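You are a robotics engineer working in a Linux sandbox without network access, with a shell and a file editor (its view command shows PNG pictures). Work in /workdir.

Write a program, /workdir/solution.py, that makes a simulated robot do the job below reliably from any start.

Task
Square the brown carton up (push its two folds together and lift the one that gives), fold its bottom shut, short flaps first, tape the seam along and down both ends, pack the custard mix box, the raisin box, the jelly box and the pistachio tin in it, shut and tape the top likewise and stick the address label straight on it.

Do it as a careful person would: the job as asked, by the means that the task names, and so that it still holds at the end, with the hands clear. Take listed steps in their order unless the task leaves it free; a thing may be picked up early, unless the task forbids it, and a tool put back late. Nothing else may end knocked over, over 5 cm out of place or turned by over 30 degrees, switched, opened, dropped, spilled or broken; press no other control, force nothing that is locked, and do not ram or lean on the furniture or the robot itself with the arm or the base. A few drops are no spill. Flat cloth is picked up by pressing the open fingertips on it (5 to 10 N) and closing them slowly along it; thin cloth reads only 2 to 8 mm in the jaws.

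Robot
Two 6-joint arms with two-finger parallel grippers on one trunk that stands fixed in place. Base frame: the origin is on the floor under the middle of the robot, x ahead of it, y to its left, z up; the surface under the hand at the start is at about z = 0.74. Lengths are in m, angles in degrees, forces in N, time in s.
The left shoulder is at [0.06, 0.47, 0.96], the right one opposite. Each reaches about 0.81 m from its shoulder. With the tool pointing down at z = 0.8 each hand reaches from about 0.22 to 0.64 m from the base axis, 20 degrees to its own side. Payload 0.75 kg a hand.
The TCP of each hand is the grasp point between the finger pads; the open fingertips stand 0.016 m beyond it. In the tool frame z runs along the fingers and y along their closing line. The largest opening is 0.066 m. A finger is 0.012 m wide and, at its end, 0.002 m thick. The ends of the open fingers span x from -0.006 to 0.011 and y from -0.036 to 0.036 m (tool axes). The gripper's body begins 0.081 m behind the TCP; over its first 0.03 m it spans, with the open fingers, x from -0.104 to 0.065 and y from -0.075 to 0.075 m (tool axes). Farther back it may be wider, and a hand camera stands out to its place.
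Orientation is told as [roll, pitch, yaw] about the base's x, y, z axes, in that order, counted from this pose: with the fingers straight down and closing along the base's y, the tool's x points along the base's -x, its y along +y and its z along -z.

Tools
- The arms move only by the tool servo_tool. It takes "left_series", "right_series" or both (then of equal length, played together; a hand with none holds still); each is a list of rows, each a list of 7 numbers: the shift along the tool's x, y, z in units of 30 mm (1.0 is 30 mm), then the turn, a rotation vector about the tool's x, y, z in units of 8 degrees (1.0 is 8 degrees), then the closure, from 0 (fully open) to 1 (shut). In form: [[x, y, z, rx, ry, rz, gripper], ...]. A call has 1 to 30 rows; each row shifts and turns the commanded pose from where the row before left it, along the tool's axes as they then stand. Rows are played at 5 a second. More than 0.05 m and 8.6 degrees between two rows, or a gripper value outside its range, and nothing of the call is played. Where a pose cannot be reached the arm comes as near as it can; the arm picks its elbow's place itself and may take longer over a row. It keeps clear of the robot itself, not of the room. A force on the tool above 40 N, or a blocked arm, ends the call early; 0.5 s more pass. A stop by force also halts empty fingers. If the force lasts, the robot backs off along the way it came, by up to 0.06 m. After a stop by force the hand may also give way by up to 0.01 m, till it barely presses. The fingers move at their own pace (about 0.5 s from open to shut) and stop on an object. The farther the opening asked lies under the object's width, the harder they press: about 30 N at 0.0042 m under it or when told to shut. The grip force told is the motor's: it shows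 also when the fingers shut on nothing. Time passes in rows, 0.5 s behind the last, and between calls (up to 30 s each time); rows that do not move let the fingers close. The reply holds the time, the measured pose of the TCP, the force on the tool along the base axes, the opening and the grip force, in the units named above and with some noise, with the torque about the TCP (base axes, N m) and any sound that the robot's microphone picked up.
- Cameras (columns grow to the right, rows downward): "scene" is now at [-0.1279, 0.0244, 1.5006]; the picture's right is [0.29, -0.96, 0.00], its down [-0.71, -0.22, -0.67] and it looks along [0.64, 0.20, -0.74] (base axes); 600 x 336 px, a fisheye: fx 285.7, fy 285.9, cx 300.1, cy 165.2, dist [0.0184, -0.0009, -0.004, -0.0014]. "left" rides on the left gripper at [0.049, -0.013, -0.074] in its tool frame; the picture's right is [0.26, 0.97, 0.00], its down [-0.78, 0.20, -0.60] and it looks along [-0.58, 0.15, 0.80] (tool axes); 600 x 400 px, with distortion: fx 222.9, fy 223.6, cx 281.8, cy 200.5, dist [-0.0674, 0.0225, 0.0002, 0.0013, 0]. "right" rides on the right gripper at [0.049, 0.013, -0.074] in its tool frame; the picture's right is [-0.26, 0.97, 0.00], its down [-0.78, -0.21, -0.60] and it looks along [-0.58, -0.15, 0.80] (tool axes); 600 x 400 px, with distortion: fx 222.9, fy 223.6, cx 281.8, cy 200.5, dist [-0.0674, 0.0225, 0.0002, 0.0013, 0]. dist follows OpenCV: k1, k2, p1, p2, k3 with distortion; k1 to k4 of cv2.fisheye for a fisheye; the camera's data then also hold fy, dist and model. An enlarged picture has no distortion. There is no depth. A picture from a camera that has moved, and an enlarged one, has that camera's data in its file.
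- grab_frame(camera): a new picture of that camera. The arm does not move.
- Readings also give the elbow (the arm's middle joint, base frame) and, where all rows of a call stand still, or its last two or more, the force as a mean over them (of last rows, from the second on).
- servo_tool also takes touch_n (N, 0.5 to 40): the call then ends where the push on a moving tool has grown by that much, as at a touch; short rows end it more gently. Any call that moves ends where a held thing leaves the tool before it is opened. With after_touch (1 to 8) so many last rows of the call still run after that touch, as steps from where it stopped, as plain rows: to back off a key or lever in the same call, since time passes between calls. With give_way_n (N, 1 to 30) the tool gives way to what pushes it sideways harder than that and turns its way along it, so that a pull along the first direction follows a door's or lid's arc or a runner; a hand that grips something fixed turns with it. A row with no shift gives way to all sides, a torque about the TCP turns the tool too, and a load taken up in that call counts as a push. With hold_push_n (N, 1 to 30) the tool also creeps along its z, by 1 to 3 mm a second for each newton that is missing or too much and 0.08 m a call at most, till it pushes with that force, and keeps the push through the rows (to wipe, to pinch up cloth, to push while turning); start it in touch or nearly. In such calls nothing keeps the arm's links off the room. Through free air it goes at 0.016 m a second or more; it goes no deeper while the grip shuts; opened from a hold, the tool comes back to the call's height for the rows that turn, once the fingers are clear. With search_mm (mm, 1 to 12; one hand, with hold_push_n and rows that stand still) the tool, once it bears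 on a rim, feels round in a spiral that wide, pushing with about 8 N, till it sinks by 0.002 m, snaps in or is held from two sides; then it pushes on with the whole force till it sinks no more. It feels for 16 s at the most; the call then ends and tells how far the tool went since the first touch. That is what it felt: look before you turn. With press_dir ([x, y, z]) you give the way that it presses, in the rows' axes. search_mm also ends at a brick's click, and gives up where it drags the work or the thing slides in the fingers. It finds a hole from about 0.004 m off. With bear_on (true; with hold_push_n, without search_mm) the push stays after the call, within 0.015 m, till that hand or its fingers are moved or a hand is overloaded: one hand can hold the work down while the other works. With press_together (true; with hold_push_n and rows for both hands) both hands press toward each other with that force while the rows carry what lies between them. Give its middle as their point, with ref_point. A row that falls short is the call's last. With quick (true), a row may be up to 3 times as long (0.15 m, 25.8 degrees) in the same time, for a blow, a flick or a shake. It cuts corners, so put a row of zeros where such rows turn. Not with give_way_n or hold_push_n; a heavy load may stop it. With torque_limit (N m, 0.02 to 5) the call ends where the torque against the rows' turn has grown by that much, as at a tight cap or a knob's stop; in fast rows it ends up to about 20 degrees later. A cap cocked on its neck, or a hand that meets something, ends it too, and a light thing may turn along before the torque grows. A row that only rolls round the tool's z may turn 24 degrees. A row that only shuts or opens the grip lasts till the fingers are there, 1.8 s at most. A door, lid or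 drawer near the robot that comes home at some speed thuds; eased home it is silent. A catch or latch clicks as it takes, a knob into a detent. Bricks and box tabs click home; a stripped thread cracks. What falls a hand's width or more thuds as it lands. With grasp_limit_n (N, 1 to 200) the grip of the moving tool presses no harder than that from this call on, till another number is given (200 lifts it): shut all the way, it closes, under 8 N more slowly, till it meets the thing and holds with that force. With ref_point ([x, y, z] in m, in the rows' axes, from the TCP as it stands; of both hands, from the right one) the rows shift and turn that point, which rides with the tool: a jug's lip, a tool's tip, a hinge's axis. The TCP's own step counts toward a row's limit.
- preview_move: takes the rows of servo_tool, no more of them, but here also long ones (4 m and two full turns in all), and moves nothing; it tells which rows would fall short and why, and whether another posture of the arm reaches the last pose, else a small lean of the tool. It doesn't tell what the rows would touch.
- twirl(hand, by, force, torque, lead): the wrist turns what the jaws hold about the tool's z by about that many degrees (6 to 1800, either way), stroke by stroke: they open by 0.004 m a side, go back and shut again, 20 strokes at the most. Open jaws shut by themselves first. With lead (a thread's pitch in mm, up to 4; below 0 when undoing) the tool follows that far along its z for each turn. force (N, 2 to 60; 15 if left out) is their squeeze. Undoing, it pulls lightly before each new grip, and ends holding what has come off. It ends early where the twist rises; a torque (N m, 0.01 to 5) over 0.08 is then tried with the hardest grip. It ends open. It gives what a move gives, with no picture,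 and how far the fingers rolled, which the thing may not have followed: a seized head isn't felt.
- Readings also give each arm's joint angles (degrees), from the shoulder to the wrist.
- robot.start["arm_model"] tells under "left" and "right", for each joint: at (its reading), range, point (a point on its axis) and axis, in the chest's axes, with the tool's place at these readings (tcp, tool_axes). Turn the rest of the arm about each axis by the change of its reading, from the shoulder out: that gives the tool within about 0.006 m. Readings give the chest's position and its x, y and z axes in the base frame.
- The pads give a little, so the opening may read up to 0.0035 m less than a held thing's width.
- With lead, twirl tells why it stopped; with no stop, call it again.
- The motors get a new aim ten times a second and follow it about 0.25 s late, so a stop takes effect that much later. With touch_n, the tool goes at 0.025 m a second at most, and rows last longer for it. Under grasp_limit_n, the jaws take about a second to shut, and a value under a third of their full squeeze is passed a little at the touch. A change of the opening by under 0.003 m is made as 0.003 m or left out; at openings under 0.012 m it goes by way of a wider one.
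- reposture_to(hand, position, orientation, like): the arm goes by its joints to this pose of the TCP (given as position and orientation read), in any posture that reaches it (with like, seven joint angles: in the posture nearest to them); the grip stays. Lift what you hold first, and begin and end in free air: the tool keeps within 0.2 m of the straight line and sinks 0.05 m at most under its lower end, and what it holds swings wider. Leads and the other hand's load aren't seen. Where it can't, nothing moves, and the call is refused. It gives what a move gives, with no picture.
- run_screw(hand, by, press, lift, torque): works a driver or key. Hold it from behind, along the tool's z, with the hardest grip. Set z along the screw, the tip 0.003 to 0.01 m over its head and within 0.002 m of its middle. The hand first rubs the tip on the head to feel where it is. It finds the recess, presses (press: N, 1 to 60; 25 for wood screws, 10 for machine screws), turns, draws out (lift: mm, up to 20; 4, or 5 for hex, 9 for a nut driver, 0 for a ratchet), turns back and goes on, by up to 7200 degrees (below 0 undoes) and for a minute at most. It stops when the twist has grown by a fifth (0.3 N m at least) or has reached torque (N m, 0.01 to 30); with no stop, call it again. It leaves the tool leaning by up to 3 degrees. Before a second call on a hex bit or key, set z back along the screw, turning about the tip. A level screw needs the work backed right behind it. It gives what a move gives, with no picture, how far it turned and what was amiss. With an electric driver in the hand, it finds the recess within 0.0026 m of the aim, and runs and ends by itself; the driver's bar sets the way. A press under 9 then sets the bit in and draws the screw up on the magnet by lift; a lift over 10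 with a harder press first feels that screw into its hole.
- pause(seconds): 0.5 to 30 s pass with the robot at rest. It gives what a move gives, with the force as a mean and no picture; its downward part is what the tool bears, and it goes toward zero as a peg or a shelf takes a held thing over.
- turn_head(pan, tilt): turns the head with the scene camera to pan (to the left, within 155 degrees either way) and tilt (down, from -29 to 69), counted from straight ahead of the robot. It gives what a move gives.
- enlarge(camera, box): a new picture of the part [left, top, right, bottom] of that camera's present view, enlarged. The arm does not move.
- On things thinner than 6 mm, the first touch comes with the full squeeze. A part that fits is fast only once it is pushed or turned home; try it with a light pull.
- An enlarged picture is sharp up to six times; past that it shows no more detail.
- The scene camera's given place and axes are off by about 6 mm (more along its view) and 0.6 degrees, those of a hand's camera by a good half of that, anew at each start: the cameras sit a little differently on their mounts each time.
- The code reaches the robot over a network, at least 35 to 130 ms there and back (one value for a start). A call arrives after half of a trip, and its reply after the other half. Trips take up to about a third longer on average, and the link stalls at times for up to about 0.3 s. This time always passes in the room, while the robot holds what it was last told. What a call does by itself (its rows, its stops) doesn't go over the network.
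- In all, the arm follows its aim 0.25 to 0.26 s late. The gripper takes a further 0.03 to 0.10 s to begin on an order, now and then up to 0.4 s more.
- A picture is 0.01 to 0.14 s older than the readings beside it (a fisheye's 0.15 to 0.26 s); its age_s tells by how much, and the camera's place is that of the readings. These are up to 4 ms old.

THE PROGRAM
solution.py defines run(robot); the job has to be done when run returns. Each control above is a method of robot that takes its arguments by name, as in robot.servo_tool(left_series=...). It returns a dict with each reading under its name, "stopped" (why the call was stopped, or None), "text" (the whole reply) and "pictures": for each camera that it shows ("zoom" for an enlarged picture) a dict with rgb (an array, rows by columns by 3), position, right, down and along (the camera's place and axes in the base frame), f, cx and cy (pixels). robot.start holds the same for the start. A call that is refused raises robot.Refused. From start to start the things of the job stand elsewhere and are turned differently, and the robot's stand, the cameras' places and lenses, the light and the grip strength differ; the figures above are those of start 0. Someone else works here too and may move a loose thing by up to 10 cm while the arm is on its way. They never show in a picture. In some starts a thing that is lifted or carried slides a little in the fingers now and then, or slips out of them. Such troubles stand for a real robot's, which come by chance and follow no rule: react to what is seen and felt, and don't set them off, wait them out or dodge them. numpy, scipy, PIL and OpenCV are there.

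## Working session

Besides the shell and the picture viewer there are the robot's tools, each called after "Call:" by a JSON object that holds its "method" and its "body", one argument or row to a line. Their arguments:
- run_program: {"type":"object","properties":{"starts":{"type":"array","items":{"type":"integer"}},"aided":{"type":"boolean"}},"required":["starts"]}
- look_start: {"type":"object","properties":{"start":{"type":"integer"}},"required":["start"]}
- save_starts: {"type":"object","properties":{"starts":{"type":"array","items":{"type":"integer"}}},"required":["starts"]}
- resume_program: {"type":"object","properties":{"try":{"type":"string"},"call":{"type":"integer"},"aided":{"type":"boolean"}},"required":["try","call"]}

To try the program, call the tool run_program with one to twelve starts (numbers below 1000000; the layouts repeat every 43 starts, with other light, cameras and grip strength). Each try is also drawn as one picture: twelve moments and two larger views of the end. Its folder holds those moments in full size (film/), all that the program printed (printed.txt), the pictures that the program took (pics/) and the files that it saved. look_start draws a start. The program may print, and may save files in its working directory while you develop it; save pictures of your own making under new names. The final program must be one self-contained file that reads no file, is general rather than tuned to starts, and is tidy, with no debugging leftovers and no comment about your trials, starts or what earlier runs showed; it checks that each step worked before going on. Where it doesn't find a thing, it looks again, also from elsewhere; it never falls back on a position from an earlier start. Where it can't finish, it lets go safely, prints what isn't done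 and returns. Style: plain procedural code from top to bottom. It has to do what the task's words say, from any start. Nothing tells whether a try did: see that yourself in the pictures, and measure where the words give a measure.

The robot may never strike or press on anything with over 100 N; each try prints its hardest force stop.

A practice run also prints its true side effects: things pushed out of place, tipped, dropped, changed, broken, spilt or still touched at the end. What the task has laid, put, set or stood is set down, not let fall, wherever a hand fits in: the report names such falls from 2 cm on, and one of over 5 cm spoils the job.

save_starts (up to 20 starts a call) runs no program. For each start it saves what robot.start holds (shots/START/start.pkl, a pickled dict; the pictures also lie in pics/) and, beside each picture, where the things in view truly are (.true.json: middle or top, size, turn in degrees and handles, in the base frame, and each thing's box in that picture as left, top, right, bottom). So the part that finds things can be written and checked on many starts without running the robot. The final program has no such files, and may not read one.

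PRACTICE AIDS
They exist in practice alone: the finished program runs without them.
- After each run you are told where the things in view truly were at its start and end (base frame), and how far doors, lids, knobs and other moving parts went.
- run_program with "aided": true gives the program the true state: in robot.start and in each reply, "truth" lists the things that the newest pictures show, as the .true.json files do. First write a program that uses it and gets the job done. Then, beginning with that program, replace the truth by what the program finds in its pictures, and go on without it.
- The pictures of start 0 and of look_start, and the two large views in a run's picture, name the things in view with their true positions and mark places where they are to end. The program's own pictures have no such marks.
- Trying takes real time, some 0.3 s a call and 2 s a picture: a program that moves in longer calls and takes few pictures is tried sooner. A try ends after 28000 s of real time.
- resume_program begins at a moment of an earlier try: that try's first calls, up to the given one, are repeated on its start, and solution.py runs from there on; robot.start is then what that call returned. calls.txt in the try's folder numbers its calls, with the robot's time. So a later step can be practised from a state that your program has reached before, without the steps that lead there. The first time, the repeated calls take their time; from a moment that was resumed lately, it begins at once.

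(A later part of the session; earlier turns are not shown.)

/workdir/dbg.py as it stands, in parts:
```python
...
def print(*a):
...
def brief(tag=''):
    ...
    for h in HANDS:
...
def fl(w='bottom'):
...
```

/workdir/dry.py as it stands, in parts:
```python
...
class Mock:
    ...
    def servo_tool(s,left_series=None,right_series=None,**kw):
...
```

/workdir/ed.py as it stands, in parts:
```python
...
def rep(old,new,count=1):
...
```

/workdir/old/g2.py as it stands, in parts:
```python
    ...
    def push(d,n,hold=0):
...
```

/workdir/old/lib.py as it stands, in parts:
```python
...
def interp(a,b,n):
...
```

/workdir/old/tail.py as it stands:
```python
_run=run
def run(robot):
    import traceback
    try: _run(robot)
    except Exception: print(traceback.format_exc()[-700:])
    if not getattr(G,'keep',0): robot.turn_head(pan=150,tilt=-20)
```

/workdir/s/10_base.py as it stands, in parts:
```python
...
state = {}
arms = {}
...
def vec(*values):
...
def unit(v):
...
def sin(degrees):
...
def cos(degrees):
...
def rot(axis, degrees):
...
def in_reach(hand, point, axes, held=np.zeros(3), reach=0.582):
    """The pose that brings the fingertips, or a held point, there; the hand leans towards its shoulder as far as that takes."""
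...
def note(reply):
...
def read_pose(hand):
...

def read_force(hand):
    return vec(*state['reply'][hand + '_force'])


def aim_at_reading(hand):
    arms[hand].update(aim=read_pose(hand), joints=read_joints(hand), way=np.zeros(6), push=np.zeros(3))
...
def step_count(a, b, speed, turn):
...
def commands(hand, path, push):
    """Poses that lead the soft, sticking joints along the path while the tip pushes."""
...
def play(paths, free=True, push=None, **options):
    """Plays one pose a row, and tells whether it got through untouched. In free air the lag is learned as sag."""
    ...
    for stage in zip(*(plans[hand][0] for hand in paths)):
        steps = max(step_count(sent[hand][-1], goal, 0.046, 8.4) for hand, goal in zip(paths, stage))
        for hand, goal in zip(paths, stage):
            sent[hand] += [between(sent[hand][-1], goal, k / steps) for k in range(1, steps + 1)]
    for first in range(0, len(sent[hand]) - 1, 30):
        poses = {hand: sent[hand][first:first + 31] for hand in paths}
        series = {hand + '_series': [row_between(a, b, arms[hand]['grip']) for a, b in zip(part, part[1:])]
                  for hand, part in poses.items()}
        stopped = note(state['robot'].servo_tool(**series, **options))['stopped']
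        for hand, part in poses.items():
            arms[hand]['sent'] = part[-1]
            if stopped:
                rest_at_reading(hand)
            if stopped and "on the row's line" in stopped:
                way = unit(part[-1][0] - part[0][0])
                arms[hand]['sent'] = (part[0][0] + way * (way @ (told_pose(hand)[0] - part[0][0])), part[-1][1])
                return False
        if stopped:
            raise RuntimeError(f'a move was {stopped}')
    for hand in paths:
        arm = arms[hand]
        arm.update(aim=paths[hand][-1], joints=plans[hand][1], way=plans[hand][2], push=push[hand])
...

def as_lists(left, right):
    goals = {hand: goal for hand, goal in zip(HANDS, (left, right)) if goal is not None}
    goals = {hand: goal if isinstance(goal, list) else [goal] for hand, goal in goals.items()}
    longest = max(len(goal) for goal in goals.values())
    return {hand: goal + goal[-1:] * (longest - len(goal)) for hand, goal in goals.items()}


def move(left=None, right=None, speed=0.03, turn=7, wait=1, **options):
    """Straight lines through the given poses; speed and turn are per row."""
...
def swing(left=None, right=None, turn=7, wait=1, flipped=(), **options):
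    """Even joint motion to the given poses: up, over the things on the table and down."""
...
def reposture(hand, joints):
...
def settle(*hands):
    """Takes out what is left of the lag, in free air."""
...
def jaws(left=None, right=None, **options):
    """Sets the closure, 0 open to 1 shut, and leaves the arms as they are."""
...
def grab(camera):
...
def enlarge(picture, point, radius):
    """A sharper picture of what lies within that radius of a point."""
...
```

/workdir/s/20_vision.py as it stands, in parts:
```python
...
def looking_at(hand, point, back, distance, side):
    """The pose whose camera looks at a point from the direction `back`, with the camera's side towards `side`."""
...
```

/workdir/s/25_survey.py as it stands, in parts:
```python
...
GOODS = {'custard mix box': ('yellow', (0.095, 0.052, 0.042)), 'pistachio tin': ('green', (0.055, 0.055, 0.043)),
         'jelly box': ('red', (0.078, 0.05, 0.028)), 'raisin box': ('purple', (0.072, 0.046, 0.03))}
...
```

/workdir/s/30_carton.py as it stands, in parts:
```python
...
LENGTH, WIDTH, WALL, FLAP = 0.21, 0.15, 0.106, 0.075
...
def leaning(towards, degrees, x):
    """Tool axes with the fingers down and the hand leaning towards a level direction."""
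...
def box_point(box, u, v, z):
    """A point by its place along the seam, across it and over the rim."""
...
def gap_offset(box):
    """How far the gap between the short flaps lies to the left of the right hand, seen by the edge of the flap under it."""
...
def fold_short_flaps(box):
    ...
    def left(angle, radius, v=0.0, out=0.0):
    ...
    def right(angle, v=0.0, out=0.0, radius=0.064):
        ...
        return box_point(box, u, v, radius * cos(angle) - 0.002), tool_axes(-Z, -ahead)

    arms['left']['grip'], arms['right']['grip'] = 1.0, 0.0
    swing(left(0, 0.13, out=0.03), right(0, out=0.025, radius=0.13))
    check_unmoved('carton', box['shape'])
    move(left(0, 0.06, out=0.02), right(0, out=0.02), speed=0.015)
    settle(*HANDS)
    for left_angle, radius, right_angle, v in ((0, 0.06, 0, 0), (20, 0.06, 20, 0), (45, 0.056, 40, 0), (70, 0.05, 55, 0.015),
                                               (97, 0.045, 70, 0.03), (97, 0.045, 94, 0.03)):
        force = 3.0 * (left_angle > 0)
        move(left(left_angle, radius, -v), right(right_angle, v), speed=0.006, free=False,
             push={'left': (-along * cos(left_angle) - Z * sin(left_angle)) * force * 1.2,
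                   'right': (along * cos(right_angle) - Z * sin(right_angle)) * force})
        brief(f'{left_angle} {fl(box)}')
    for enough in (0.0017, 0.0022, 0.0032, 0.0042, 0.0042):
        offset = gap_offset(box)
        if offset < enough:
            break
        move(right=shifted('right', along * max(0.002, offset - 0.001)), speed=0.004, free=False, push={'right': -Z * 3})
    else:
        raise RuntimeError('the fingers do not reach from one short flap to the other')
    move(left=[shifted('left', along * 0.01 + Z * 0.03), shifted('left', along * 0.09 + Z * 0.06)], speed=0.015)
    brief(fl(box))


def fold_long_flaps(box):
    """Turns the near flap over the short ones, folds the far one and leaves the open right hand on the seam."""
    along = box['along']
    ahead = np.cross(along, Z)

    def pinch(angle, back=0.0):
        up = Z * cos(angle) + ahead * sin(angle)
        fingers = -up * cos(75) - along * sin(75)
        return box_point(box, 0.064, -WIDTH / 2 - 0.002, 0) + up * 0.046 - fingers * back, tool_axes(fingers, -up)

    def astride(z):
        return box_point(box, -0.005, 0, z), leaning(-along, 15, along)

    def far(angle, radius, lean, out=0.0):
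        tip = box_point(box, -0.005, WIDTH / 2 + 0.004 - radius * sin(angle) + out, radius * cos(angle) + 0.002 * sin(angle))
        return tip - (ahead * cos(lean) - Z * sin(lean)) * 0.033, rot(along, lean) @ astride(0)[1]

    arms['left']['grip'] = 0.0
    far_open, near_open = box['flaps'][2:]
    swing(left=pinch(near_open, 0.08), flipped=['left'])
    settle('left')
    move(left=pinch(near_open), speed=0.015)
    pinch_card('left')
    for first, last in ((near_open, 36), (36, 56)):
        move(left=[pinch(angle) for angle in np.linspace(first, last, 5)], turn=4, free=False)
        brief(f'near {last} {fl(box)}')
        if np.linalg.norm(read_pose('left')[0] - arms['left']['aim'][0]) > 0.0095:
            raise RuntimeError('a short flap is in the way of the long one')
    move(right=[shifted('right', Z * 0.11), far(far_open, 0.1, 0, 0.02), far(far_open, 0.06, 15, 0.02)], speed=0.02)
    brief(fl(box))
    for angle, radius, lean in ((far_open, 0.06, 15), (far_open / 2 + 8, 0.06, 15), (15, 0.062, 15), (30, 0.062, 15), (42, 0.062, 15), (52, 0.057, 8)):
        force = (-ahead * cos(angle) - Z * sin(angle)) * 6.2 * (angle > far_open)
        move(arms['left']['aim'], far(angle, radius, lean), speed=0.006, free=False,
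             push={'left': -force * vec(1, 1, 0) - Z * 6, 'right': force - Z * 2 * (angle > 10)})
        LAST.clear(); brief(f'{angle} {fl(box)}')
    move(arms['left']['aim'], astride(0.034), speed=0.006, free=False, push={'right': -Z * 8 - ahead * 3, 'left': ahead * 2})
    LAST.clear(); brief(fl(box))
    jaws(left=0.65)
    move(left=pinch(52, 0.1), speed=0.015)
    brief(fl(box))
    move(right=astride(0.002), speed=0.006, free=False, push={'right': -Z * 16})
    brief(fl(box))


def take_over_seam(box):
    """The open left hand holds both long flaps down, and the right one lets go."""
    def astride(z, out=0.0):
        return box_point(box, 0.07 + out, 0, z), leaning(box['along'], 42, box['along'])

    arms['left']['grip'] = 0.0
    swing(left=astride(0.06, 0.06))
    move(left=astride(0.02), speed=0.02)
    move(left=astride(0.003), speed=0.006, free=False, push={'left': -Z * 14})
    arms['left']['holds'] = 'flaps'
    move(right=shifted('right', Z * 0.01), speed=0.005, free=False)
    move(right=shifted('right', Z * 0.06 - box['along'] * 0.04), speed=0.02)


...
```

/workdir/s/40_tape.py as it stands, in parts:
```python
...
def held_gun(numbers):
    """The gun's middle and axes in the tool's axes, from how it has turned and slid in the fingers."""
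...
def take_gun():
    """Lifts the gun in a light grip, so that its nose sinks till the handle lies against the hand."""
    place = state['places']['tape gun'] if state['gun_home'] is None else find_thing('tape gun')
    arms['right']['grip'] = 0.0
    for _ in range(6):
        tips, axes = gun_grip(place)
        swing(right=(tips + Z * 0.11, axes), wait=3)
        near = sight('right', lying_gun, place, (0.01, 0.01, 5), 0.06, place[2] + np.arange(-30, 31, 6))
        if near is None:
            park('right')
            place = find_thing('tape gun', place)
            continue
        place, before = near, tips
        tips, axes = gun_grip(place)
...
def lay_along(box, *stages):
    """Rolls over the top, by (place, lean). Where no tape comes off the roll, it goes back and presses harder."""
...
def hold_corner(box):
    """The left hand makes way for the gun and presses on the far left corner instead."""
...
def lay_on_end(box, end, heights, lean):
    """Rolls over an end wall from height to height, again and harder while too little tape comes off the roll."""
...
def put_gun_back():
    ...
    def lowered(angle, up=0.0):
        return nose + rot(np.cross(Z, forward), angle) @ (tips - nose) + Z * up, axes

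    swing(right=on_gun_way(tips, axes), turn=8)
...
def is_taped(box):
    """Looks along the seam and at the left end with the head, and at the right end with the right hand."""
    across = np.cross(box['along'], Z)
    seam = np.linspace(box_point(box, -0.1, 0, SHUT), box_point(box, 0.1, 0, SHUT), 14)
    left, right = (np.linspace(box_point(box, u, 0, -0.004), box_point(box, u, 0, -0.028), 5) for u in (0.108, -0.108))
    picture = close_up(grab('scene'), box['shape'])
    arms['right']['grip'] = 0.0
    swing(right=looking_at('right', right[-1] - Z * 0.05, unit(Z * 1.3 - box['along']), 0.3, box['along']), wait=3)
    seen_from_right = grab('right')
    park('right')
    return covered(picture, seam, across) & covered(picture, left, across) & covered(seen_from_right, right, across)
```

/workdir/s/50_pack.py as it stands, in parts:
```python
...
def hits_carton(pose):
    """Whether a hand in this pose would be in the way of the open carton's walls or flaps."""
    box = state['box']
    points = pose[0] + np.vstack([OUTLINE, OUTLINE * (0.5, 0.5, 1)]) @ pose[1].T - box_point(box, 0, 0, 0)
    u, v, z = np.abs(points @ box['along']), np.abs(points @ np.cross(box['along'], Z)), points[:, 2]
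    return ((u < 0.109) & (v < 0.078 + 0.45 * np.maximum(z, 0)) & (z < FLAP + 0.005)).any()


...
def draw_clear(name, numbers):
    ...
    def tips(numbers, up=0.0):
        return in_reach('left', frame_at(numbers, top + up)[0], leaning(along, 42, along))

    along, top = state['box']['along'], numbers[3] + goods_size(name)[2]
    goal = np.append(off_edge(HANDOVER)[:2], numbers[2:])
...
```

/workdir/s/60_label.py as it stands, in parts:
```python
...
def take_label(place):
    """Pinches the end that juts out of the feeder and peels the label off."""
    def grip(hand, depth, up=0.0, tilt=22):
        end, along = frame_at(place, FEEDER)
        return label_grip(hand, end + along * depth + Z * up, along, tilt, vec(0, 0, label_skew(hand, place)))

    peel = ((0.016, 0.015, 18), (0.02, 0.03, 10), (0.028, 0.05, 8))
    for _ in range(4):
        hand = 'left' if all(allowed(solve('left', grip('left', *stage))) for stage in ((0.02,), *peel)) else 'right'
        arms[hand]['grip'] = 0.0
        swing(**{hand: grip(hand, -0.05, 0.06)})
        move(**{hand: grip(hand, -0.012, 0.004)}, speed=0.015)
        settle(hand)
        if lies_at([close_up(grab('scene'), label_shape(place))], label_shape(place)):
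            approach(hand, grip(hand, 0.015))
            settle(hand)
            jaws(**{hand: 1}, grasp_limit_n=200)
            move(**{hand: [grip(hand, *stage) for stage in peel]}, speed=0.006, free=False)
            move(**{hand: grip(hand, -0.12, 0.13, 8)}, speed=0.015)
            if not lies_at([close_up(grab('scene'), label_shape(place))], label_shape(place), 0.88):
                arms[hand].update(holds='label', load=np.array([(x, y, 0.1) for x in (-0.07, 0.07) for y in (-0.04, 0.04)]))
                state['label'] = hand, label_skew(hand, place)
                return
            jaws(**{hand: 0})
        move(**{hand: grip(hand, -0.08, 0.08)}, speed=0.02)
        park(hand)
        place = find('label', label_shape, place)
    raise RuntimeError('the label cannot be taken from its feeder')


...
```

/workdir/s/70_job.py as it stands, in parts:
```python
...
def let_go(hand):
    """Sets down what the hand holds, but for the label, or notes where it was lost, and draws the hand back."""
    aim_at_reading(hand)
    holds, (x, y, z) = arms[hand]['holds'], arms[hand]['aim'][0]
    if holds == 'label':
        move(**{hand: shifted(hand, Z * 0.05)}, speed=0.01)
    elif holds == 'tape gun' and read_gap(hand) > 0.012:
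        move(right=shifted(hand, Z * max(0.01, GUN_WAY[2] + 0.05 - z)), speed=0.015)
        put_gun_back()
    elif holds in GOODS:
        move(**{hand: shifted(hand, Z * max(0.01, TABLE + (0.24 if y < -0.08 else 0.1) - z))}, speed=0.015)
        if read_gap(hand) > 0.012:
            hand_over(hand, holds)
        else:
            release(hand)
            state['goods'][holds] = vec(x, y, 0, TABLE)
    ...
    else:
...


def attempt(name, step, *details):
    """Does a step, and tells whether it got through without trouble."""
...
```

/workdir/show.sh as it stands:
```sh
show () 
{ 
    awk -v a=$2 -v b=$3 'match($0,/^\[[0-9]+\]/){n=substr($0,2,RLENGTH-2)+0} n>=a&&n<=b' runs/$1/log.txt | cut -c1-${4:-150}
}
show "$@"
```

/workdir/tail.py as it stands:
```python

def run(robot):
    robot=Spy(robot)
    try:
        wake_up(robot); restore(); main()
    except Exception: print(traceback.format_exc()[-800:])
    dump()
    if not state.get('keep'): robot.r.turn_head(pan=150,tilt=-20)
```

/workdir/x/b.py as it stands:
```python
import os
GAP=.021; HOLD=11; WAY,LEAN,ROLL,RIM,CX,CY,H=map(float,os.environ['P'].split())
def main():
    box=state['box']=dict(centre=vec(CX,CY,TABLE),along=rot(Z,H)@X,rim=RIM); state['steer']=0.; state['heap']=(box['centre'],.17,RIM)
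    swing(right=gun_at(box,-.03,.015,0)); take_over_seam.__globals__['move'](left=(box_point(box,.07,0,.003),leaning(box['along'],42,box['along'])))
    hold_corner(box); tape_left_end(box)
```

```bash
cd /workdir && cat > /tmp/e.py <<'E'
from ed import *
# C: rows that fall short
rep('''        stopped = note(state['robot'].servo_tool(**series, **options))['stopped']
        for hand, part in poses.items():
''','''        stopped = note(state['robot'].servo_tool(**series, **options))['stopped']
        if not stopped and any('out of reach' in key for key in state['reply']):
            rest = skip_ahead(paths, push)
            return not rest[hand] or play(rest, free, push, **options)
        for hand, part in poses.items():
''')
rep('''def as_lists(left, right):''','''def skip_ahead(paths, push):
    """Takes the arms by their joints past a row that a straight wrist has not followed. Gives the rest of the paths."""
    misses = sum(np.array([step_count(read_pose(hand), pose, 0.003, 0.7) for pose in paths[hand]]) for hand in paths)
    done = misses.argmin() + 3
    for hand in paths:
        reposture(hand, commands(hand, paths[hand][:done], push[hand])[1])
    return {hand: paths[hand][done:] for hand in paths}


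def as_lists(left, right):''')
rep('''def read_force(hand):
    return vec(*state['reply'][hand + '_force'])


''','')
# D, E
rep('''    def astride(z):
        return box_point(box, -0.005, 0, z), leaning(-along, 15, along)

    def far(''','''    def far(''')
rep("rot(along, lean) @ astride(0)[1]","rot(along, lean) @ over_seam(box, 0)[1]")
rep("move(arms['left']['aim'], astride(0.034),","move(arms['left']['aim'], over_seam(box, 0.034),")
rep('''    brief(fl(box))
    move(right=astride(0.002), speed=0.006, free=False, push={'right': -Z * 16})
    brief(fl(box))
''','''    brief(fl(box))
''')
rep('''def fold_long_flaps(box):''','''def over_seam(box, z):
    """The right hand with one fingertip over each long flap."""
    return box_point(box, -0.005, 0, z), leaning(-box['along'], 15, box['along'])


def fold_long_flaps(box):''')
rep('''    """The open left hand holds both long flaps down, and the right one lets go."""''','''    """The right hand presses both long flaps shut; then the open left hand holds them down instead."""''')
rep('''    arms['left']['grip'] = 0.0
    swing(left=astride(0.06, 0.06))
''','''    move(right=over_seam(box, 0.003), speed=0.006, free=False, push={'right': -Z * 11})
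    brief(fl(box))
    arms['left']['grip'] = 0.0
    swing(left=astride(0.06, 0.06))
''')
rep('''        fold_long_flaps(box)
    take_over_seam(box)''','''        fold_long_flaps(box)
    else:
        arms['right']['grip'] = 0.0
        swing(right=over_seam(box, FLAP + 0.005), wait=3)
    take_over_seam(box)''')
# F
rep("(97, 0.045, 70, 0.03), (97, 0.045, 94, 0.03)):","(99, 0.045, 70, 0.03), (100, 0.045, 94, 0.03)):")
rep('''    for enough in (0.0017, 0.0022, 0.0032, 0.0042, 0.0042):
        offset = gap_offset(box)
        if offset < enough:
            break
''','''    for deeper, enough in ((0, 0.0017), (2, 0.0022), (5, 0.0032), (8, 0.0042), (8, 0.0042)):
        offset = gap_offset(box)
        if offset < enough:
            break
        move(left=left(100 + deeper, 0.045, -0.03), speed=0.004, free=False, push={'left': arms['left']['push']})
''')
# G
rep('''    holds, (x, y, z) = arms[hand]['holds'], arms[hand]['aim'][0]
''','''    holds, (x, y, z) = arms[hand]['holds'], arms[hand]['aim'][0]
    if holds in (*GOODS, 'tape gun'):
        jaws(**{hand: 1})
''')
rep("((u < 0.109) &","((u < 0.118) &")
rep('''    for _ in range(4):
        if attempt(name''','''    for _ in range(6):
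        if attempt(name''')
# H
rep("        return nose + rot(np.cross(Z, forward), angle) @ (tips - nose) + Z * up, axes\n","        return in_reach('right', nose + rot(np.cross(Z, forward), angle) @ (tips - nose) + Z * up, axes, reach=0.6)\n")
E
PYTHONPATH=.:$PYTHONPATH python3 /tmp/e.py && cat >> dbg.py <<'E'
def read_force(hand): return vec(*state['reply'][hand + '_force'])
E
grep -n "cannot reach" runs/101_*/log.txt | cut -c1-260; ./show.sh 101_start48 330 470 170 | grep -v seen | head -60
```

```text
runs/101_start2/log.txt:143:TROUBLE [279] shut and tape the bottom: the right hand cannot reach [ 0.54  -0.39   1.007] swing:298<is_taped:1589<shut_and_tape:1951<attempt:2031
runs/101_start2/log.txt:438:TROUBLE [885] draw the right hand back: the right hand cannot reach [ 0.565 -0.77   0.922] commands:212<play:225<move:271<put_gun_back:1567<let_go:2013
runs/101_start2/log.txt:439:TROUBLE [887] draw the right hand back: the right hand cannot reach [ 0.565 -0.77   0.922] commands:212<play:225<move:271<put_gun_back:1567<let_go:2013
runs/101_start2/log.txt:440:TROUBLE [889] draw the right hand back: the right hand cannot reach [ 0.565 -0.77   0.922] commands:212<play:225<move:271<put_gun_back:1567<let_go:2013
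runs/101_start2/log.txt:484:TROUBLE [970] shut and tape the top: the right hand cannot reach [ 0.565 -0.77   0.922] commands:212<play:225<move:271<put_gun_back:1567<shut_and_tape:1947
runs/101_start2/log.txt:485:TROUBLE [972] draw the right hand back: the right hand cannot reach [ 0.565 -0.77   0.922] commands:212<play:225<move:271<put_gun_back:1567<let_go:2013
runs/101_start2/log.txt:486:TROUBLE [974] draw the right hand back: the right hand cannot reach [ 0.565 -0.77   0.922] commands:212<play:225<move:271<put_gun_back:1567<let_go:2013
runs/101_start2/log.txt:487:TROUBLE [976] draw the right hand back: the right hand cannot reach [ 0.565 -0.77   0.922] commands:212<play:225<move:271<put_gun_back:1567<let_go:2013
runs/101_start48/log.txt:230:TROUBLE [494] pack the raisin box: the left hand cannot reach [ 0.336 -0.034  0.771] commands:212<play:225<move:271<draw_clear:1636<take_goods:1661
[331] l=0 r=0 f=-22 b=-28 w=90.4 c=380,-206,748 -59 |l 368,-40,241 e0,1,-2 F4,-6,0 |r 280,-195,243 e-2,-2,0 F1,0,-3
== 6 pack the custard mix box [334] t=618.7
[336] stands l=0 r=0 f=-22 b=-28 w=90.4 c=370,-222,748 -61 |l 332,498,263 e2,-2,3 F4,0,0 |r 298,-638,257 e-2,2,-3 F4,-2,-1
  lies [ 0.1 -0.2] 0.94 78
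[343] take custard mix box 0.0511 |l 321,154,35 e-2,2,-3 F-3,3,3
[347] over 0.0511 |l 292,-36,90 e2,-1,4 F-2,4,-3
[350] down |l 291,-35,25 e1,0,0 F0,1,2
  lies [-0.2 -0.1] 0.94 68
[361] take custard mix box 0.0511 |l 325,498,261 e-5,-2,1 F2,0,0 |r 294,-37,25 e1,-2,-1 F-2,-2,6
[364] over 0.0511 |r 391,-263,244 e-1,-1,0 F0,-1,0
[368] down |r 391,-263,33 e0,-1,0 F0,0,2
packed? custard mix box 0.72 [  0.3958  -0.2643 120.    ]
IN cust uvz=-47,-1,28 yaw=-1 tilt=0
== 7 pack the pistachio tin [373] t=698.2
[375] stands l=0 r=0 f=-22 b=-28 w=90.4 c=370,-222,748 -61 |r 300,-639,257 e0,1,-3 F3,-3,0
  lies [-0.3  0.1] 0.87 26
[382] take pistachio tin 0.0538 |l 355,270,37 e0,-1,0 F1,-2,6
[386] over 0.0538 |l 290,-34,83 e0,1,-4 F4,-10,-2
[389] down |l 290,-35,28 e0,0,2 F0,0,1
  lies [-0.2  0.5] 1.0 34
[402] take pistachio tin 0.0538 |l 325,497,265 e-5,-3,5 F2,1,0 |r 289,-37,22 e1,-1,-1 F-1,-3,4
[407] over 0.0538 |r 346,-183,244 e-1,-1,-1 F-2,-2,-1
[411] down |r 348,-182,35 e0,-1,1 F0,1,2
packed? pistachio tin 0.89 [ 0.3448 -0.1764  0.    ]
IN pist uvz=46,1,29 yaw=74 tilt=0
== 8 pack the jelly box [416] t=789.3
[418] stands l=0 r=0 f=-22 b=-28 w=90.4 c=370,-222,748 -61 |r 302,-640,256 e2,0,-4 F3,-2,2
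  lies [-0.1  0.1] 1.0 67
[425] take jelly box 0.0491 |l 459,233,24 e1,1,0 F1,0,6
[429] over 0.0491 |l 291,-36,74 e1,-1,2 F3,-7,-2
[432] down |l 290,-35,14 e0,0,3 F0,0,8
  lies [-0.4 -0.3] 1.0 55
[444] take jelly box 0.0491 |l 325,495,262 e-5,-5,2 F2,1,0 |r 290,-37,12 e0,-2,-1 F-1,1,2
[447] over 0.0491 |r 391,-261,231 e-1,1,1 F0,1,0
[450] down |r 392,-263,62 e0,-1,1 F0,1,5
packed? jelly box 0.58 [  0.3953  -0.2632 120.    ]
IN jell uvz=-48,0,63 yaw=-1 tilt=0
== 9 pack the raisin box [455] t=866.7
[457] stands l=0 r=0 f=-22 b=-28 w=90.4 c=370,-222,748 -61 |r 302,-640,258 e2,0,-2 F3,-3,1
  lies [-0.   0.2] 0.94 58
[464] take raisin box 0.0452 |l 427,119,26 e-1,1,-1 F1,1,4
[467] over 0.0452 |l 290,-35,72 e0,0,-2 F1,-2,1
[470] down |l 290,-36,16 e0,-1,3 F-1,3,4
```

```bash
cd /workdir && ./show.sh 101_start48 470 530 170 | head -50; ./show.sh 101_start2 262 282 170 | head -30; cat tapestat.py; python3 tapestat.py '101_*'
```

```text
[470] down |l 290,-36,16 e0,-1,3 F-1,3,4
[476] seen 43 right 291,-36 [0.3 0.7] 1.00 50
  lies [-2.   1.9] 0.23 14
[482] seen 44 right 334,-33 [-1.4  0.7] 0.37 18
[486] seen 45 scene 359,-33 [-1.9  0.7] 1.00 43
[489] seen 46 right 359,-34 [-1.3  0.7] 1.00 43
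[494] drag [0.364, -0.038, 0.755] |l 364,-32,35 e4,2,4 F-5,6,14
TROUBLE [494] pack the raisin box: the left hand cannot reach [ 0.336 -0.034  0.771] commands:212<play:225<move:271<draw_clear:1636<take_goods:1661
[507] seen 47 scene 369,-222 [118.8  -0.3 -10.1  -1.6 -22.  -28.1] 0.85 216
[507] stands l=0 r=0 f=-22 b=-28 w=90.4 c=370,-222,748 -61 |l 329,500,258 e-1,0,-2 F-1,-1,1
[510] seen 48 right 357,-40 [-0.8  0.7] 1.00 42
[515] drag [0.361, -0.046, 0.755] |l 361,-40,35 e4,0,4 F-5,8,14
[516] drag [0.304, -0.036, 0.755] |l 303,-31,36 e13,4,4 F4,-3,4
[520] seen 49 scene 292,-31 [-1.2  0.7] 1.00 46
[523] seen 50 right 292,-32 [-0.7  0.7] 1.00 49
  lies [-0.5  0.2] 0.98 49
[530] take raisin box 0.0452 |l 325,499,262 e-5,-1,2 F2,0,0 |r 292,-35,14 e-1,-2,-1 F-1,-2,1
[262] 0.124 -0.048  123,-3,-55 g22.0 true=147,-10,-57 dR=0,-3,-3 c=395,-218
[263] 0.122 -0.048 snap 100,0,-50 g22.0 true=129,-10,-53 dR=-1,-3,-4 c=396,-219
[264] 0.145 -0.042  143,-2,-47 g22.4 true=172,-3,-52 dR=0,-2,-5 c=396,-219
[277] seen 23 scene 402,-221 [128.1  -1. ] 0.80 168
TROUBLE [279] shut and tape the bottom: the right hand cannot reach [ 0.54  -0.39   1.007] swing:298<is_taped:1589<shut_and_tape:1951<attempt:2031
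import sys,re,glob
for r in sorted(sum((glob.glob('/workdir/runs/'+p) for p in sys.argv[1:]),[])):
    out=None; grip=''
    for l in open(r+'/log.txt'):
        m=re.match(r'\[\d+\] gun 0.02\d* (\d\d\.\d)',l)
        if m: grip=m.group(1)
        if ' hang ' in l:
            if out: print(out)
            out=f'{r.split("/")[-1][:3]}_{r.split("start")[-1]:3} F{grip[:2]} '; seen=set()
        m=re.match(r'\[\d+\] (-?[\d.]+) (-?[\d.]+) ([a-z, ]*) (-?\d+),(-?\d+),(-?\d+) g([\d.]+) true=(-?\d+),(-?\d+),(-?\d+) dR=(-?\d+),(-?\d+),(-?\d+) c=(\d+),(-?\d+)',l)
        if m and out:
            key=(m.group(1),m.group(2)); g=m.groups()
            if key in (('-0.122','-0.022'),('0.045','0.015'),('0.08','0.015')) and key not in seen or g[0]=='0.145': seen.add(key); out+=f'| v{g[4]:>3}/{g[8]:>3} y{g[11]:>3} z{g[12]:>2} '
    if out: print(out)
101_2   F32 | v -3/ -7 y -1 z 3 | v  2/-13 y -3 z 1 | v  1/-14 y -3 z 2 | v -2/ -3 y -2 z-5 
101_2   F32 | v -1/ -2 y -1 z 1 | v  1/ -3 y  0 z 0 | v -1/ -4 y  0 z 2 | v  0/  1 y  1 z-3 
101_2   F32 | v -4/-11 y -2 z 4 
101_2   F32 | v -3/ -5 y  0 z 2 | v  0/-22 y -6 z 0 | v-12/-81 y-23 z 0 
101_2   F32 | v -3/ -9 y -1 z 2 | v  1/-18 y -5 z 1 
101_2   F32 | v -2/ -8 y -1 z 2 | v  0/-10 y -2 z 1 | v -4/-12 y -2 z 4 | v -4/-11 y -2 z-3 
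101_44  F32 | v -2/ -3 y  0 z 2 | v  0/ -5 y -1 z 0 | v  1/ -4 y -1 z 1 | v -3/ -4 y  0 z-2 
101_44  F32 | v -2/ -5 y  0 z 3 | v  1/ -5 y -1 z 2 | v -3/ -6 y -1 z 6 | v -1/ -3 y  0 z-3 
101_45  F32 | v -4/ -6 y  0 z 3 
101_47  F30 | v -4/ -8 y  0 z 2 | v  1/ -3 y -1 z 1 | v -3/ -7 y  0 z 6 | v -1/ -3 y  0 z-4 
101_47  F30 | v -2/ -4 y  0 z-1 
101_47  F30 | v -3/ -3 y  0 z 3 
101_47  F30 | v -2/ -1 y  0 z 3 
101_47  F31 | v -1/ 20 y -1 z 2 
101_48  F20 | v -3/ -8 y  0 z 3 | v  1/-11 y -2 z 1 | v  1/-14 y -3 z 3 | v -1/ -3 y -1 z-6 
101_48  F20 | v -3/ -7 y  0 z 5 | v  0/ -6 y -1 z 4 | v -1/-13 y -2 z 7 | v -4/-12 y -2 z-7 
101_48  F21 | v -4/ -8 y  0 z 4 | v  2/-14 y -4 z 1 
101_48  F21 | v -3/ -5 y  0 z 6 
101_48  F20 | v -3/ -5 y  0 z 4 
101_49  F33 | v -2/ -6 y -1 z 3 | v  3/ -4 y -1 z 0 | v  1/ -3 y  0 z 1 | v -1/ -3 y -1 z-3 
101_50  F32 | v -3/ -5 y  0 z 4 | v  2/ -2 y  0 z 2 | v  0/ -5 y  0 z 4 | v -2/-10 y -1 z-2 
101_50  F32 | v -3/ -5 y  0 z 5 | v  3/ -2 y -1 z 1 | v  0/ -4 y -1 z 3 | v -1/ -3 y  0 z-2 
101_52  F31 | v -4/ -4 y  1 z 5 | v  3/ -2 y  0 z 0 | v  1/ -5 y -1 z 1 | v -1/ -5 y -1 z-2 
101_52  F32 | v -3/ -7 y  0 z 4 | v  1/ -3 y -1 z 0 | v  3/ -2 y -1 z 1 | v -3/ -6 y -1 z-2 
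101_54  F19 | v -1/ -3 y  0 z 4 | v  1/-10 y -3 z 0 | v  0/-11 y -2 z 4 | v -1/ -4 y  0 z-6 
101_54  F19 | v -3/ -9 y  0 z 5 | v  1/ -4 y -1 z 5 | v -1/ -6 y -1 z 6 | v -3/-10 y -1 z-6 
101_54  F20 | v -3/ -6 y  0 z 4 | v  0/ -6 y -1 z 6 | v -2/-11 y -2 z 7 | v -2/ -8 y -1 z-6 
101_55  F32 | v -3/ -6 y -1 z 2 | v  2/  1 y -1 z 0 | v  1/ -1 y -1 z 0 | v -1/ -2 y -1 z-2 
101_55  F32 | v -3/ -7 y  0 z 2 | v  2/ -5 y -1 z 1 | v  2/ -2 y  0 z 0 | v  1/ -5 y -1 z-2 
101_56  F23 | v -3/ -5 y  0 z 5 | v  2/ -4 y -1 z 1 | v  1/ -7 y -1 z 2 | v -3/ -5 y  0 z-6 
101_56  F22 | v -2/ -7 y -1 z 5 | v  2/ -5 y -1 z 1 | v  0/ -7 y -1 z 3 | v -2/ -8 y  0 z-4 
101_57  F32 | v -3/ -5 y  0 z 3 | v  0/ -5 y  0 z 1 | v  0/ -5 y  0 z 2 | v -1/  0 y  0 z 0 
101_57  F32 | v  0/ -4 y -1 z 3 
101_57  F32 | v -4/  2 y  0 z 3 
101_57  F32 | v -1/ 11 y  0 z 2 
```

```bash
cd /workdir && cat > /tmp/e.py <<'E'
from ed import *
rep("""    swing(right=looking_at('right', right[-1] - Z * 0.05, unit(Z * 1.3 - box['along']), 0.3, box['along']), wait=3)
""","""    view = looking_at('right', right[-1] - Z * 0.05, unit(Z * 1.3 - box['along']), 0.3, box['along'])
    swing(right=in_reach('right', *view), wait=3)
""")
rep("leaning(along, 42, along))\n\n    along, top = state['box']['along'], numbers[3]","leaning(way, 42, way))\n\n    way, top = rot(Z, -20) @ state['box']['along'], numbers[3]")
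E
PYTHONPATH=.:$PYTHONPATH python3 /tmp/e.py; ./show.sh 101_start2 765 830 150 | head -70; cat rp.py | head -50
```

```text
[767] gun 0.022 12.0 |l 339,-149,116 e1,0,6 F-1,2,25 |r 488,-801,7 e-2,2,-3 F0,0,3
[770] gun 0.0217 32.8 |r 491,-802,165 e1,1,0 F0,2,-7
[775] seen 68 scene 67,43865 [-0.  0. -0. -0.] 0.54 111
[775] seen 69 right 67,43865 [-0.  0. -0. -0.] 0.54 111
[775] hang true=-212,-15,28 dR=2,0,0 c=365,-211
[777] -0.124 -0.044  -124,-1,-46 g21.7 true=-124,-4,-46 dR=0,-1,0 c=365,-211
[778] -0.122 -0.044 rip -121,0,-44 g22.0 true=-122,-4,-46 dR=0,-1,1 c=365,-211
[779] -0.122 -0.022 rip -118,-3,-25 g22.0 true=-122,-5,-32 dR=0,0,2 c=365,-211
[780] -0.124 -0.022  -121,0,-21 g22.0 true=-124,-4,-31 dR=0,-1,3 c=365,-211
[781] -0.122 -0.022  -118,0,-23 g22.0 true=-121,-6,-30 dR=0,-1,2 c=365,-211
[782] -0.122 0 rip -117,-1,-1 g22.0 true=-122,-6,-10 dR=-1,-1,3 c=365,-211
[783] -0.124 0  -122,1,1 g22.0 true=-126,-4,-10 dR=0,-1,3 c=365,-211
[784] -0.122 0  -117,0,-2 g22.0 true=-123,-5,-14 dR=0,-1,4 c=365,-211
[785] -0.118 0.016 rip -98,-1,22 g22.0 true=-102,-6,17 dR=0,-1,2 c=365,-211
[786] -0.1 0.026  -91,2,29 g22.0 true=-94,1,27 dR=2,0,1 c=365,-211
[787] -0.096 0.024  -84,-1,27 g21.7 true=-88,15,25 dR=13,2,0 c=365,-211
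[788] -0.096 0.015 rip -83,-7,15 g22.0 true=-82,-13,15 dR=-2,-1,-1 c=365,-211
[789] -0.062 0.015 rip, rip -55,-3,14 g21.7 true=-53,-12,14 dR=-3,-1,-1 c=365,-211
[790] -0.03 0.015 rip -26,3,13 g21.7 true=-23,-2,15 dR=4,-2,-1 c=365,-211
[795] 0.01 0.015 rip, rip 7,2,13 g21.7 true=8,-10,15 dR=1,-4,-1 c=365,-211
[796] 0.045 0.015 rip 42,0,12 g21.7 true=40,-22,15 dR=-1,-6,0 c=365,-211
[797] 0.08 0.015 snap 87,-12,-4 g21.7 true=96,-81,20 dR=0,-23,0 c=365,-211
[798] 0.08 0.022  87,1,11 g21.7 true=95,-69,34 dR=-1,-23,0 c=365,-211
[799] 0.045 0.022  54,4,18 g21.7 true=61,-66,41 dR=-1,-23,-1 c=365,-211
[800] 0.045 0.015  54,-13,-2 g21.7 true=61,-81,22 dR=0,-23,-1 c=365,-211
[801] 0.08 0.015  91,-13,-12 g21.7 true=103,-92,20 dR=0,-27,0 c=365,-211
[802] 0.08 0.022  88,0,14 g21.7 true=97,-79,42 dR=-1,-26,0 c=365,-211
[803] 0.045 0.022  53,4,19 g21.7 true=58,-77,47 dR=-2,-27,0 c=365,-211
[804] 0.045 0.015  54,-18,-6 g21.7 true=63,-97,25 dR=0,-27,0 c=365,-211
[805] 0.08 0.015  97,-21,-22 g21.7 true=113,-103,15 dR=-1,-29,0 c=365,-211
[806] 0.08 0.022  90,1,15 g21.7 true=99,-84,45 dR=-2,-28,0 c=365,-211
[807] 0.045 0.022  53,4,18 g21.7 true=61,-81,48 dR=-1,-28,-1 c=365,-211
[808] 0.045 0.015  53,-23,-14 g21.7 true=63,-105,22 dR=0,-28,0 c=365,-211
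TROUBLE [808] shut and tape the top: the tape does not stick to the seam lay_along:1478<tape_left_end:1540<shut_and_tape:1946<attempt:2031
[823] seen 70 scene 371,-212 [117.5  -1.6] 0.81 152
[825] seen 71 scene 373,-212 [117.4  -0.4  80.4  80.4  81.   80.1] 0.81 211
[827] seen 72 scene 371,-212 [117.5  -1.6] 0.81 151
[827] stands l=90 r=90 f=90 b=90 w=89.6 c=365,-211,748 -62 |l 329,500,259 e-1,0,-1 F1,1,2 |r 300,-639,260 e0,1,0 F0,0,2
from vz import *
def rdir(r): return r if '/' in str(r) else sorted(glob.glob(f'/workdir/runs/{r}*'))[0]
def pics(r): return sorted(os.path.basename(f)[:-4] for f in glob.glob(rdir(r)+'/pics/*.png'))
def setup(r,call=10**6):
    d=[x for x in loadf(rdir(r)+'/dat.pkl') if x[0]<=call][-1]; arms.update(d[1]); state.update(d[4]); state['reply']=d[2]; return d
def runpic(r,name,call=10**6):
    """name like 089_zoom; call picks the arms' state"""
    setup(r,call); L=pics(r); p=pic(f'{rdir(r)}/pics/{name}.png')
    if 'zoom' in name:
        w=[n for n in L[:L.index(name)] if 'zoom' not in n][-1]; cam=w.split('_')[1]
        return received(p,cam,received(pic(f'{rdir(r)}/pics/{w}.png'),cam))
    return received(p,name.split('_')[1])
```

```bash
cd /workdir && cat > x/q.py <<'E'
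TILT=4
_gun_at=gun_at
def gun_at(box, u, z, lean):
    down = -Z * cos(lean) - box['along'] * sin(lean)
    axle = np.cross(Z, box['along'])
    tilt=TILT*np.interp(abs(lean),(25,45),(1,0))
    axes = np.column_stack([down, np.cross(axle, down), axle]) @ rot(Y,tilt) @ held_gun(state['gun'])[1].T
    return in_reach('right', box_point(box, u, 0, z), axes, arms['right']['point'], 0.592)
_roll=roll
def roll(box,u,z,lean,*a,**k):
    h=_roll(box,u,z,lean,*a,**k)
    if -0.1<u<0.1: grab('right')
    return h
def main():
    box=state['box']; along=box['along']
    print(state['gun'])
    move(right=gun_at(box, -0.14, -0.044, -55), speed=0.02)
    settle('right')
    state['steer'] = 0.0
    lay_on_end(box, -1, (-0.044, -0.022, 0), -55)
    for u, z, lean, push in ((-0.118, 0.016, -38, along * 4), (-0.1, 0.026, -20, along),
                             (-0.096, 0.024, -10, along), (-0.096, 0.015, -5, along * 2 - Z * 11)):
        roll(box, u, z, lean, push)
    lay_along(box, (-0.096, -5), (-0.062, 0), (-0.03, 0))
    hold_corner(box)
    lay_along(box, (-0.03, 0), (0.01, 10), (0.045, 15), (0.08, 22))
    z=enlarge(grab('scene'),box_point(box,0.08,0,0.03),0.09); cv2.imwrite('z.jpg',z['rgb'][...,::-1])
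E
./b.py k,q 101_start2 775
```

```text
resume 101_start2 775
```

Call:
{"method": "resume_program", "body": {
  "try": "101_start2",
  "call": 775,
  "aided": true
}}

```text
start 2: the program ran to its end; ended at 1470 s after 40 calls; force stops 0; side effects: kit board was pushed out of place; kit carton back top is still touched; kit carton front top is still touched; kit gun is still touched; picture: runs/103_start2/film.png
truly, at the start (base frame, m): custard mix box middle [0.329, -0.092, 0.771], turned -97.0 degrees; brown carton inside top [0.38, -0.312, 0.818], turned -97.0 degrees; raisin box middle [0.436, -0.116, 0.765], turned -97.0 degrees; jelly box middle [0.457, 0.002, 0.764], turned -13.0 degrees; pistachio tin middle [0.351, 0.031, 0.771], turned -100.0 degrees; address label middle [0.648, -0.159, 0.815], turned -89.0 degrees; brown carton back bottom flap middle [0.317, -0.455, 0.751], turned to 0.0 degrees (shut 90.0, open 0.0); brown carton front bottom flap middle [0.336, -0.306, 0.742], turned to 0.0 degrees (shut 90.0, open 0.0); brown carton left bottom flap middle [0.344, -0.277, 0.748], turned to 0.0 degrees (shut 90.0, open 0.0); brown carton back wall middle [0.408, -0.466, 0.751], turned to 178.0 degrees (shut 90.0, open 0.0); brown carton left wall middle [0.43, -0.288, 0.748], turned to 2.0 degrees (shut 90.0, open 0.0); brown carton back top flap middle [0.498, -0.478, 0.751], turned to 0.0 degrees (shut 90.0, open 0.0); brown carton left top flap middle [0.517, -0.299, 0.748], turned to 0.0 degrees (shut 90.0, open 0.0); brown carton front top flap middle [0.517, -0.329, 0.742], turned to 0.0 degrees (shut 90.0, open 0.0)
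truly, at the end (base frame, m): address label middle [0.648, -0.159, 0.815], turned -89.0 degrees; red tape gun middle [0.422, -0.355, 0.989], turned 117.0 degrees; goods board middle [0.429, 0.117, 0.745], turned -100.0 degrees; label feeder middle [0.674, -0.158, 0.777], turned -89.0 degrees
truly, parts that move: brown carton back bottom flap turns from 90 (shut) to 0 (open) degrees: 0 at the start, -11.8 to 90.3 on the way, 90 at the end; brown carton front bottom flap turns from 90 (shut) to 0 (open) degrees: 0 at the start, -1.9 to 90.3 on the way, 90 at the end; brown carton left bottom flap turns from 90 (shut) to 0 (open) degrees: 0 at the start, 0 to 98.6 on the way, 89.7 at the end; brown carton back wall turns from 90 (shut) to 0 (open) degrees: 178 at the start, 45 to 178 on the way, 90.4 at the end; brown carton left wall turns from 90 (shut) to 0 (open) degrees: 2 at the start, 2 to 135 on the way, 89.6 at the end; brown carton back top flap turns from 90 (shut) to 0 (open) degrees: 0 at the start, -51.1 to 90.4 on the way, 90.3 at the end; brown carton left top flap turns from 90 (shut) to 0 (open) degrees: 0 at the start, -12 to 105.5 on the way, 90 at the end; brown carton front top flap turns from 90 (shut) to 0 (open) degrees: 0 at the start, -27.6 to 90.3 on the way, 90.3 at the end
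```

```bash
cd /workdir && cut -c1-150 runs/103_start2/log.txt; ls runs/103_start2/pics | tail -14
```

```text
[ 0.0672 43.8655 -0.012   0.0022 -0.     -0.0032]
[2] -0.124 -0.044  -124,2,-45 g21.7 true=-123,-3,-46 dR=-1,-1,0 c=366,-212
[3] -0.122 -0.044 rip -120,1,-43 g22.0 true=-120,-3,-45 dR=0,-1,0 c=366,-212
[4] -0.122 -0.022 rip -117,-4,-23 g22.4 true=-121,-8,-34 dR=0,-1,4 c=366,-212
[5] -0.124 -0.022  -120,0,-20 g22.4 true=-123,-6,-31 dR=-1,-2,3 c=366,-212
[6] -0.122 -0.022  -117,-1,-22 g22.4 true=-121,-5,-33 dR=-1,-1,4 c=366,-212
[7] -0.122 0 rip -116,-2,0 g22.4 true=-121,-8,-13 dR=-1,-2,4 c=366,-212
[8] -0.124 0  -120,1,1 g22.4 true=-123,-6,-11 dR=-1,-2,4 c=366,-212
[9] -0.122 0  -117,0,0 g22.4 true=-121,-7,-12 dR=-1,-1,4 c=366,-212
[10] -0.118 0.016  -97,-1,24 g22.0 true=-99,-5,18 dR=-1,0,2 c=366,-212
[11] -0.1 0.026  -88,1,31 g22.0 true=-90,-6,27 dR=-2,-1,1 c=366,-212
[12] -0.096 0.024  -83,0,28 g22.0 true=-87,9,25 dR=9,1,1 c=366,-212
[14] -0.096 0.015 rip -78,-7,15 g22.0 true=-76,-17,13 dR=-2,-2,-1 c=366,-212
[16] -0.062 0.015  -53,-5,14 g22.0 true=-49,-13,14 dR=4,-3,-1 c=366,-212
[18] -0.062 0.022  -53,-1,17 g22.0 true=-47,-11,18 dR=0,-3,-2 c=366,-212
[20] -0.096 0.022  -86,4,22 g21.7 true=-85,13,21 dR=17,0,-1 c=366,-212
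[22] -0.096 0.015  -90,-1,9 g22.7 true=-78,13,14 dR=20,0,-5 c=366,-212
[24] -0.062 0.015  -53,-8,10 g22.7 true=-37,-13,13 dR=6,-3,-5 c=366,-212
[26] -0.062 0.022  -54,3,17 g22.0 true=-50,-1,17 dR=0,-1,-2 c=366,-212
[28] -0.096 0.022  -87,5,21 g21.7 true=-82,2,21 dR=1,0,-1 c=366,-212
[30] -0.096 0.015  -88,-4,8 g22.7 true=-71,-19,13 dR=-2,-3,-5 c=366,-212
[32] -0.062 0.015  -54,-7,7 g23.1 true=-31,-23,15 dR=3,-5,-7 c=366,-212
[34] -0.062 0.022  -53,1,20 g22.0 true=-46,-11,20 dR=-8,-1,-3 c=366,-212
[36] -0.096 0.022  -86,6,21 g22.0 true=-79,3,22 dR=2,0,-2 c=366,-212
[38] -0.096 0.015  -90,-6,9 g22.7 true=-76,-40,14 dR=-17,-5,-6 c=366,-212
Traceback (most recent call last):
  File "solution.py", line 2233, in run
    wake_up(robot); restore(); main()
                               ~~~~^^
  File "solution.py", line 2222, in main
    lay_along(box, (-0.096, -5), (-0.062, 0), (-0.03, 0))
    ~~~~~~~~~^^^^^^^^^^^^^^^^^^^^^^^^^^^^^^^^^^^^^^^^^^^^
  File "solution.py", line 1489, in lay_along
    raise RuntimeError('the tape does not stick to the seam')
RuntimeError: the tape does not stick to the seam

862_right.json
862_right.png
864_right.json
864_right.png
866_right.json
866_right.png
868_right.json
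868_right.png
870_right.json
870_right.png
872_right.json
872_right.png
874_right.json
874_right.png
```

```bash
cd /workdir && P=runs/103_start2/pics; ls $P/*.png | tail -16 | tr '\n' ' '; python3 montage.py v/m.png 2 1.0 $P/848_right.png $P/852_right.png $P/868_right.png $P/874_right.png
```

```text
runs/103_start2/pics/835_right.png runs/103_start2/pics/848_right.png runs/103_start2/pics/850_right.png runs/103_start2/pics/852_right.png runs/103_start2/pics/854_right.png runs/103_start2/pics/856_right.png runs/103_start2/pics/858_right.png runs/103_start2/pics/860_right.png runs/103_start2/pics/862_right.png runs/103_start2/pics/864_right.png runs/103_start2/pics/866_right.png runs/103_start2/pics/868_right.png runs/103_start2/pics/870_right.png runs/103_start2/pics/872_right.png runs/103_start2/pics/874_right.png 
```

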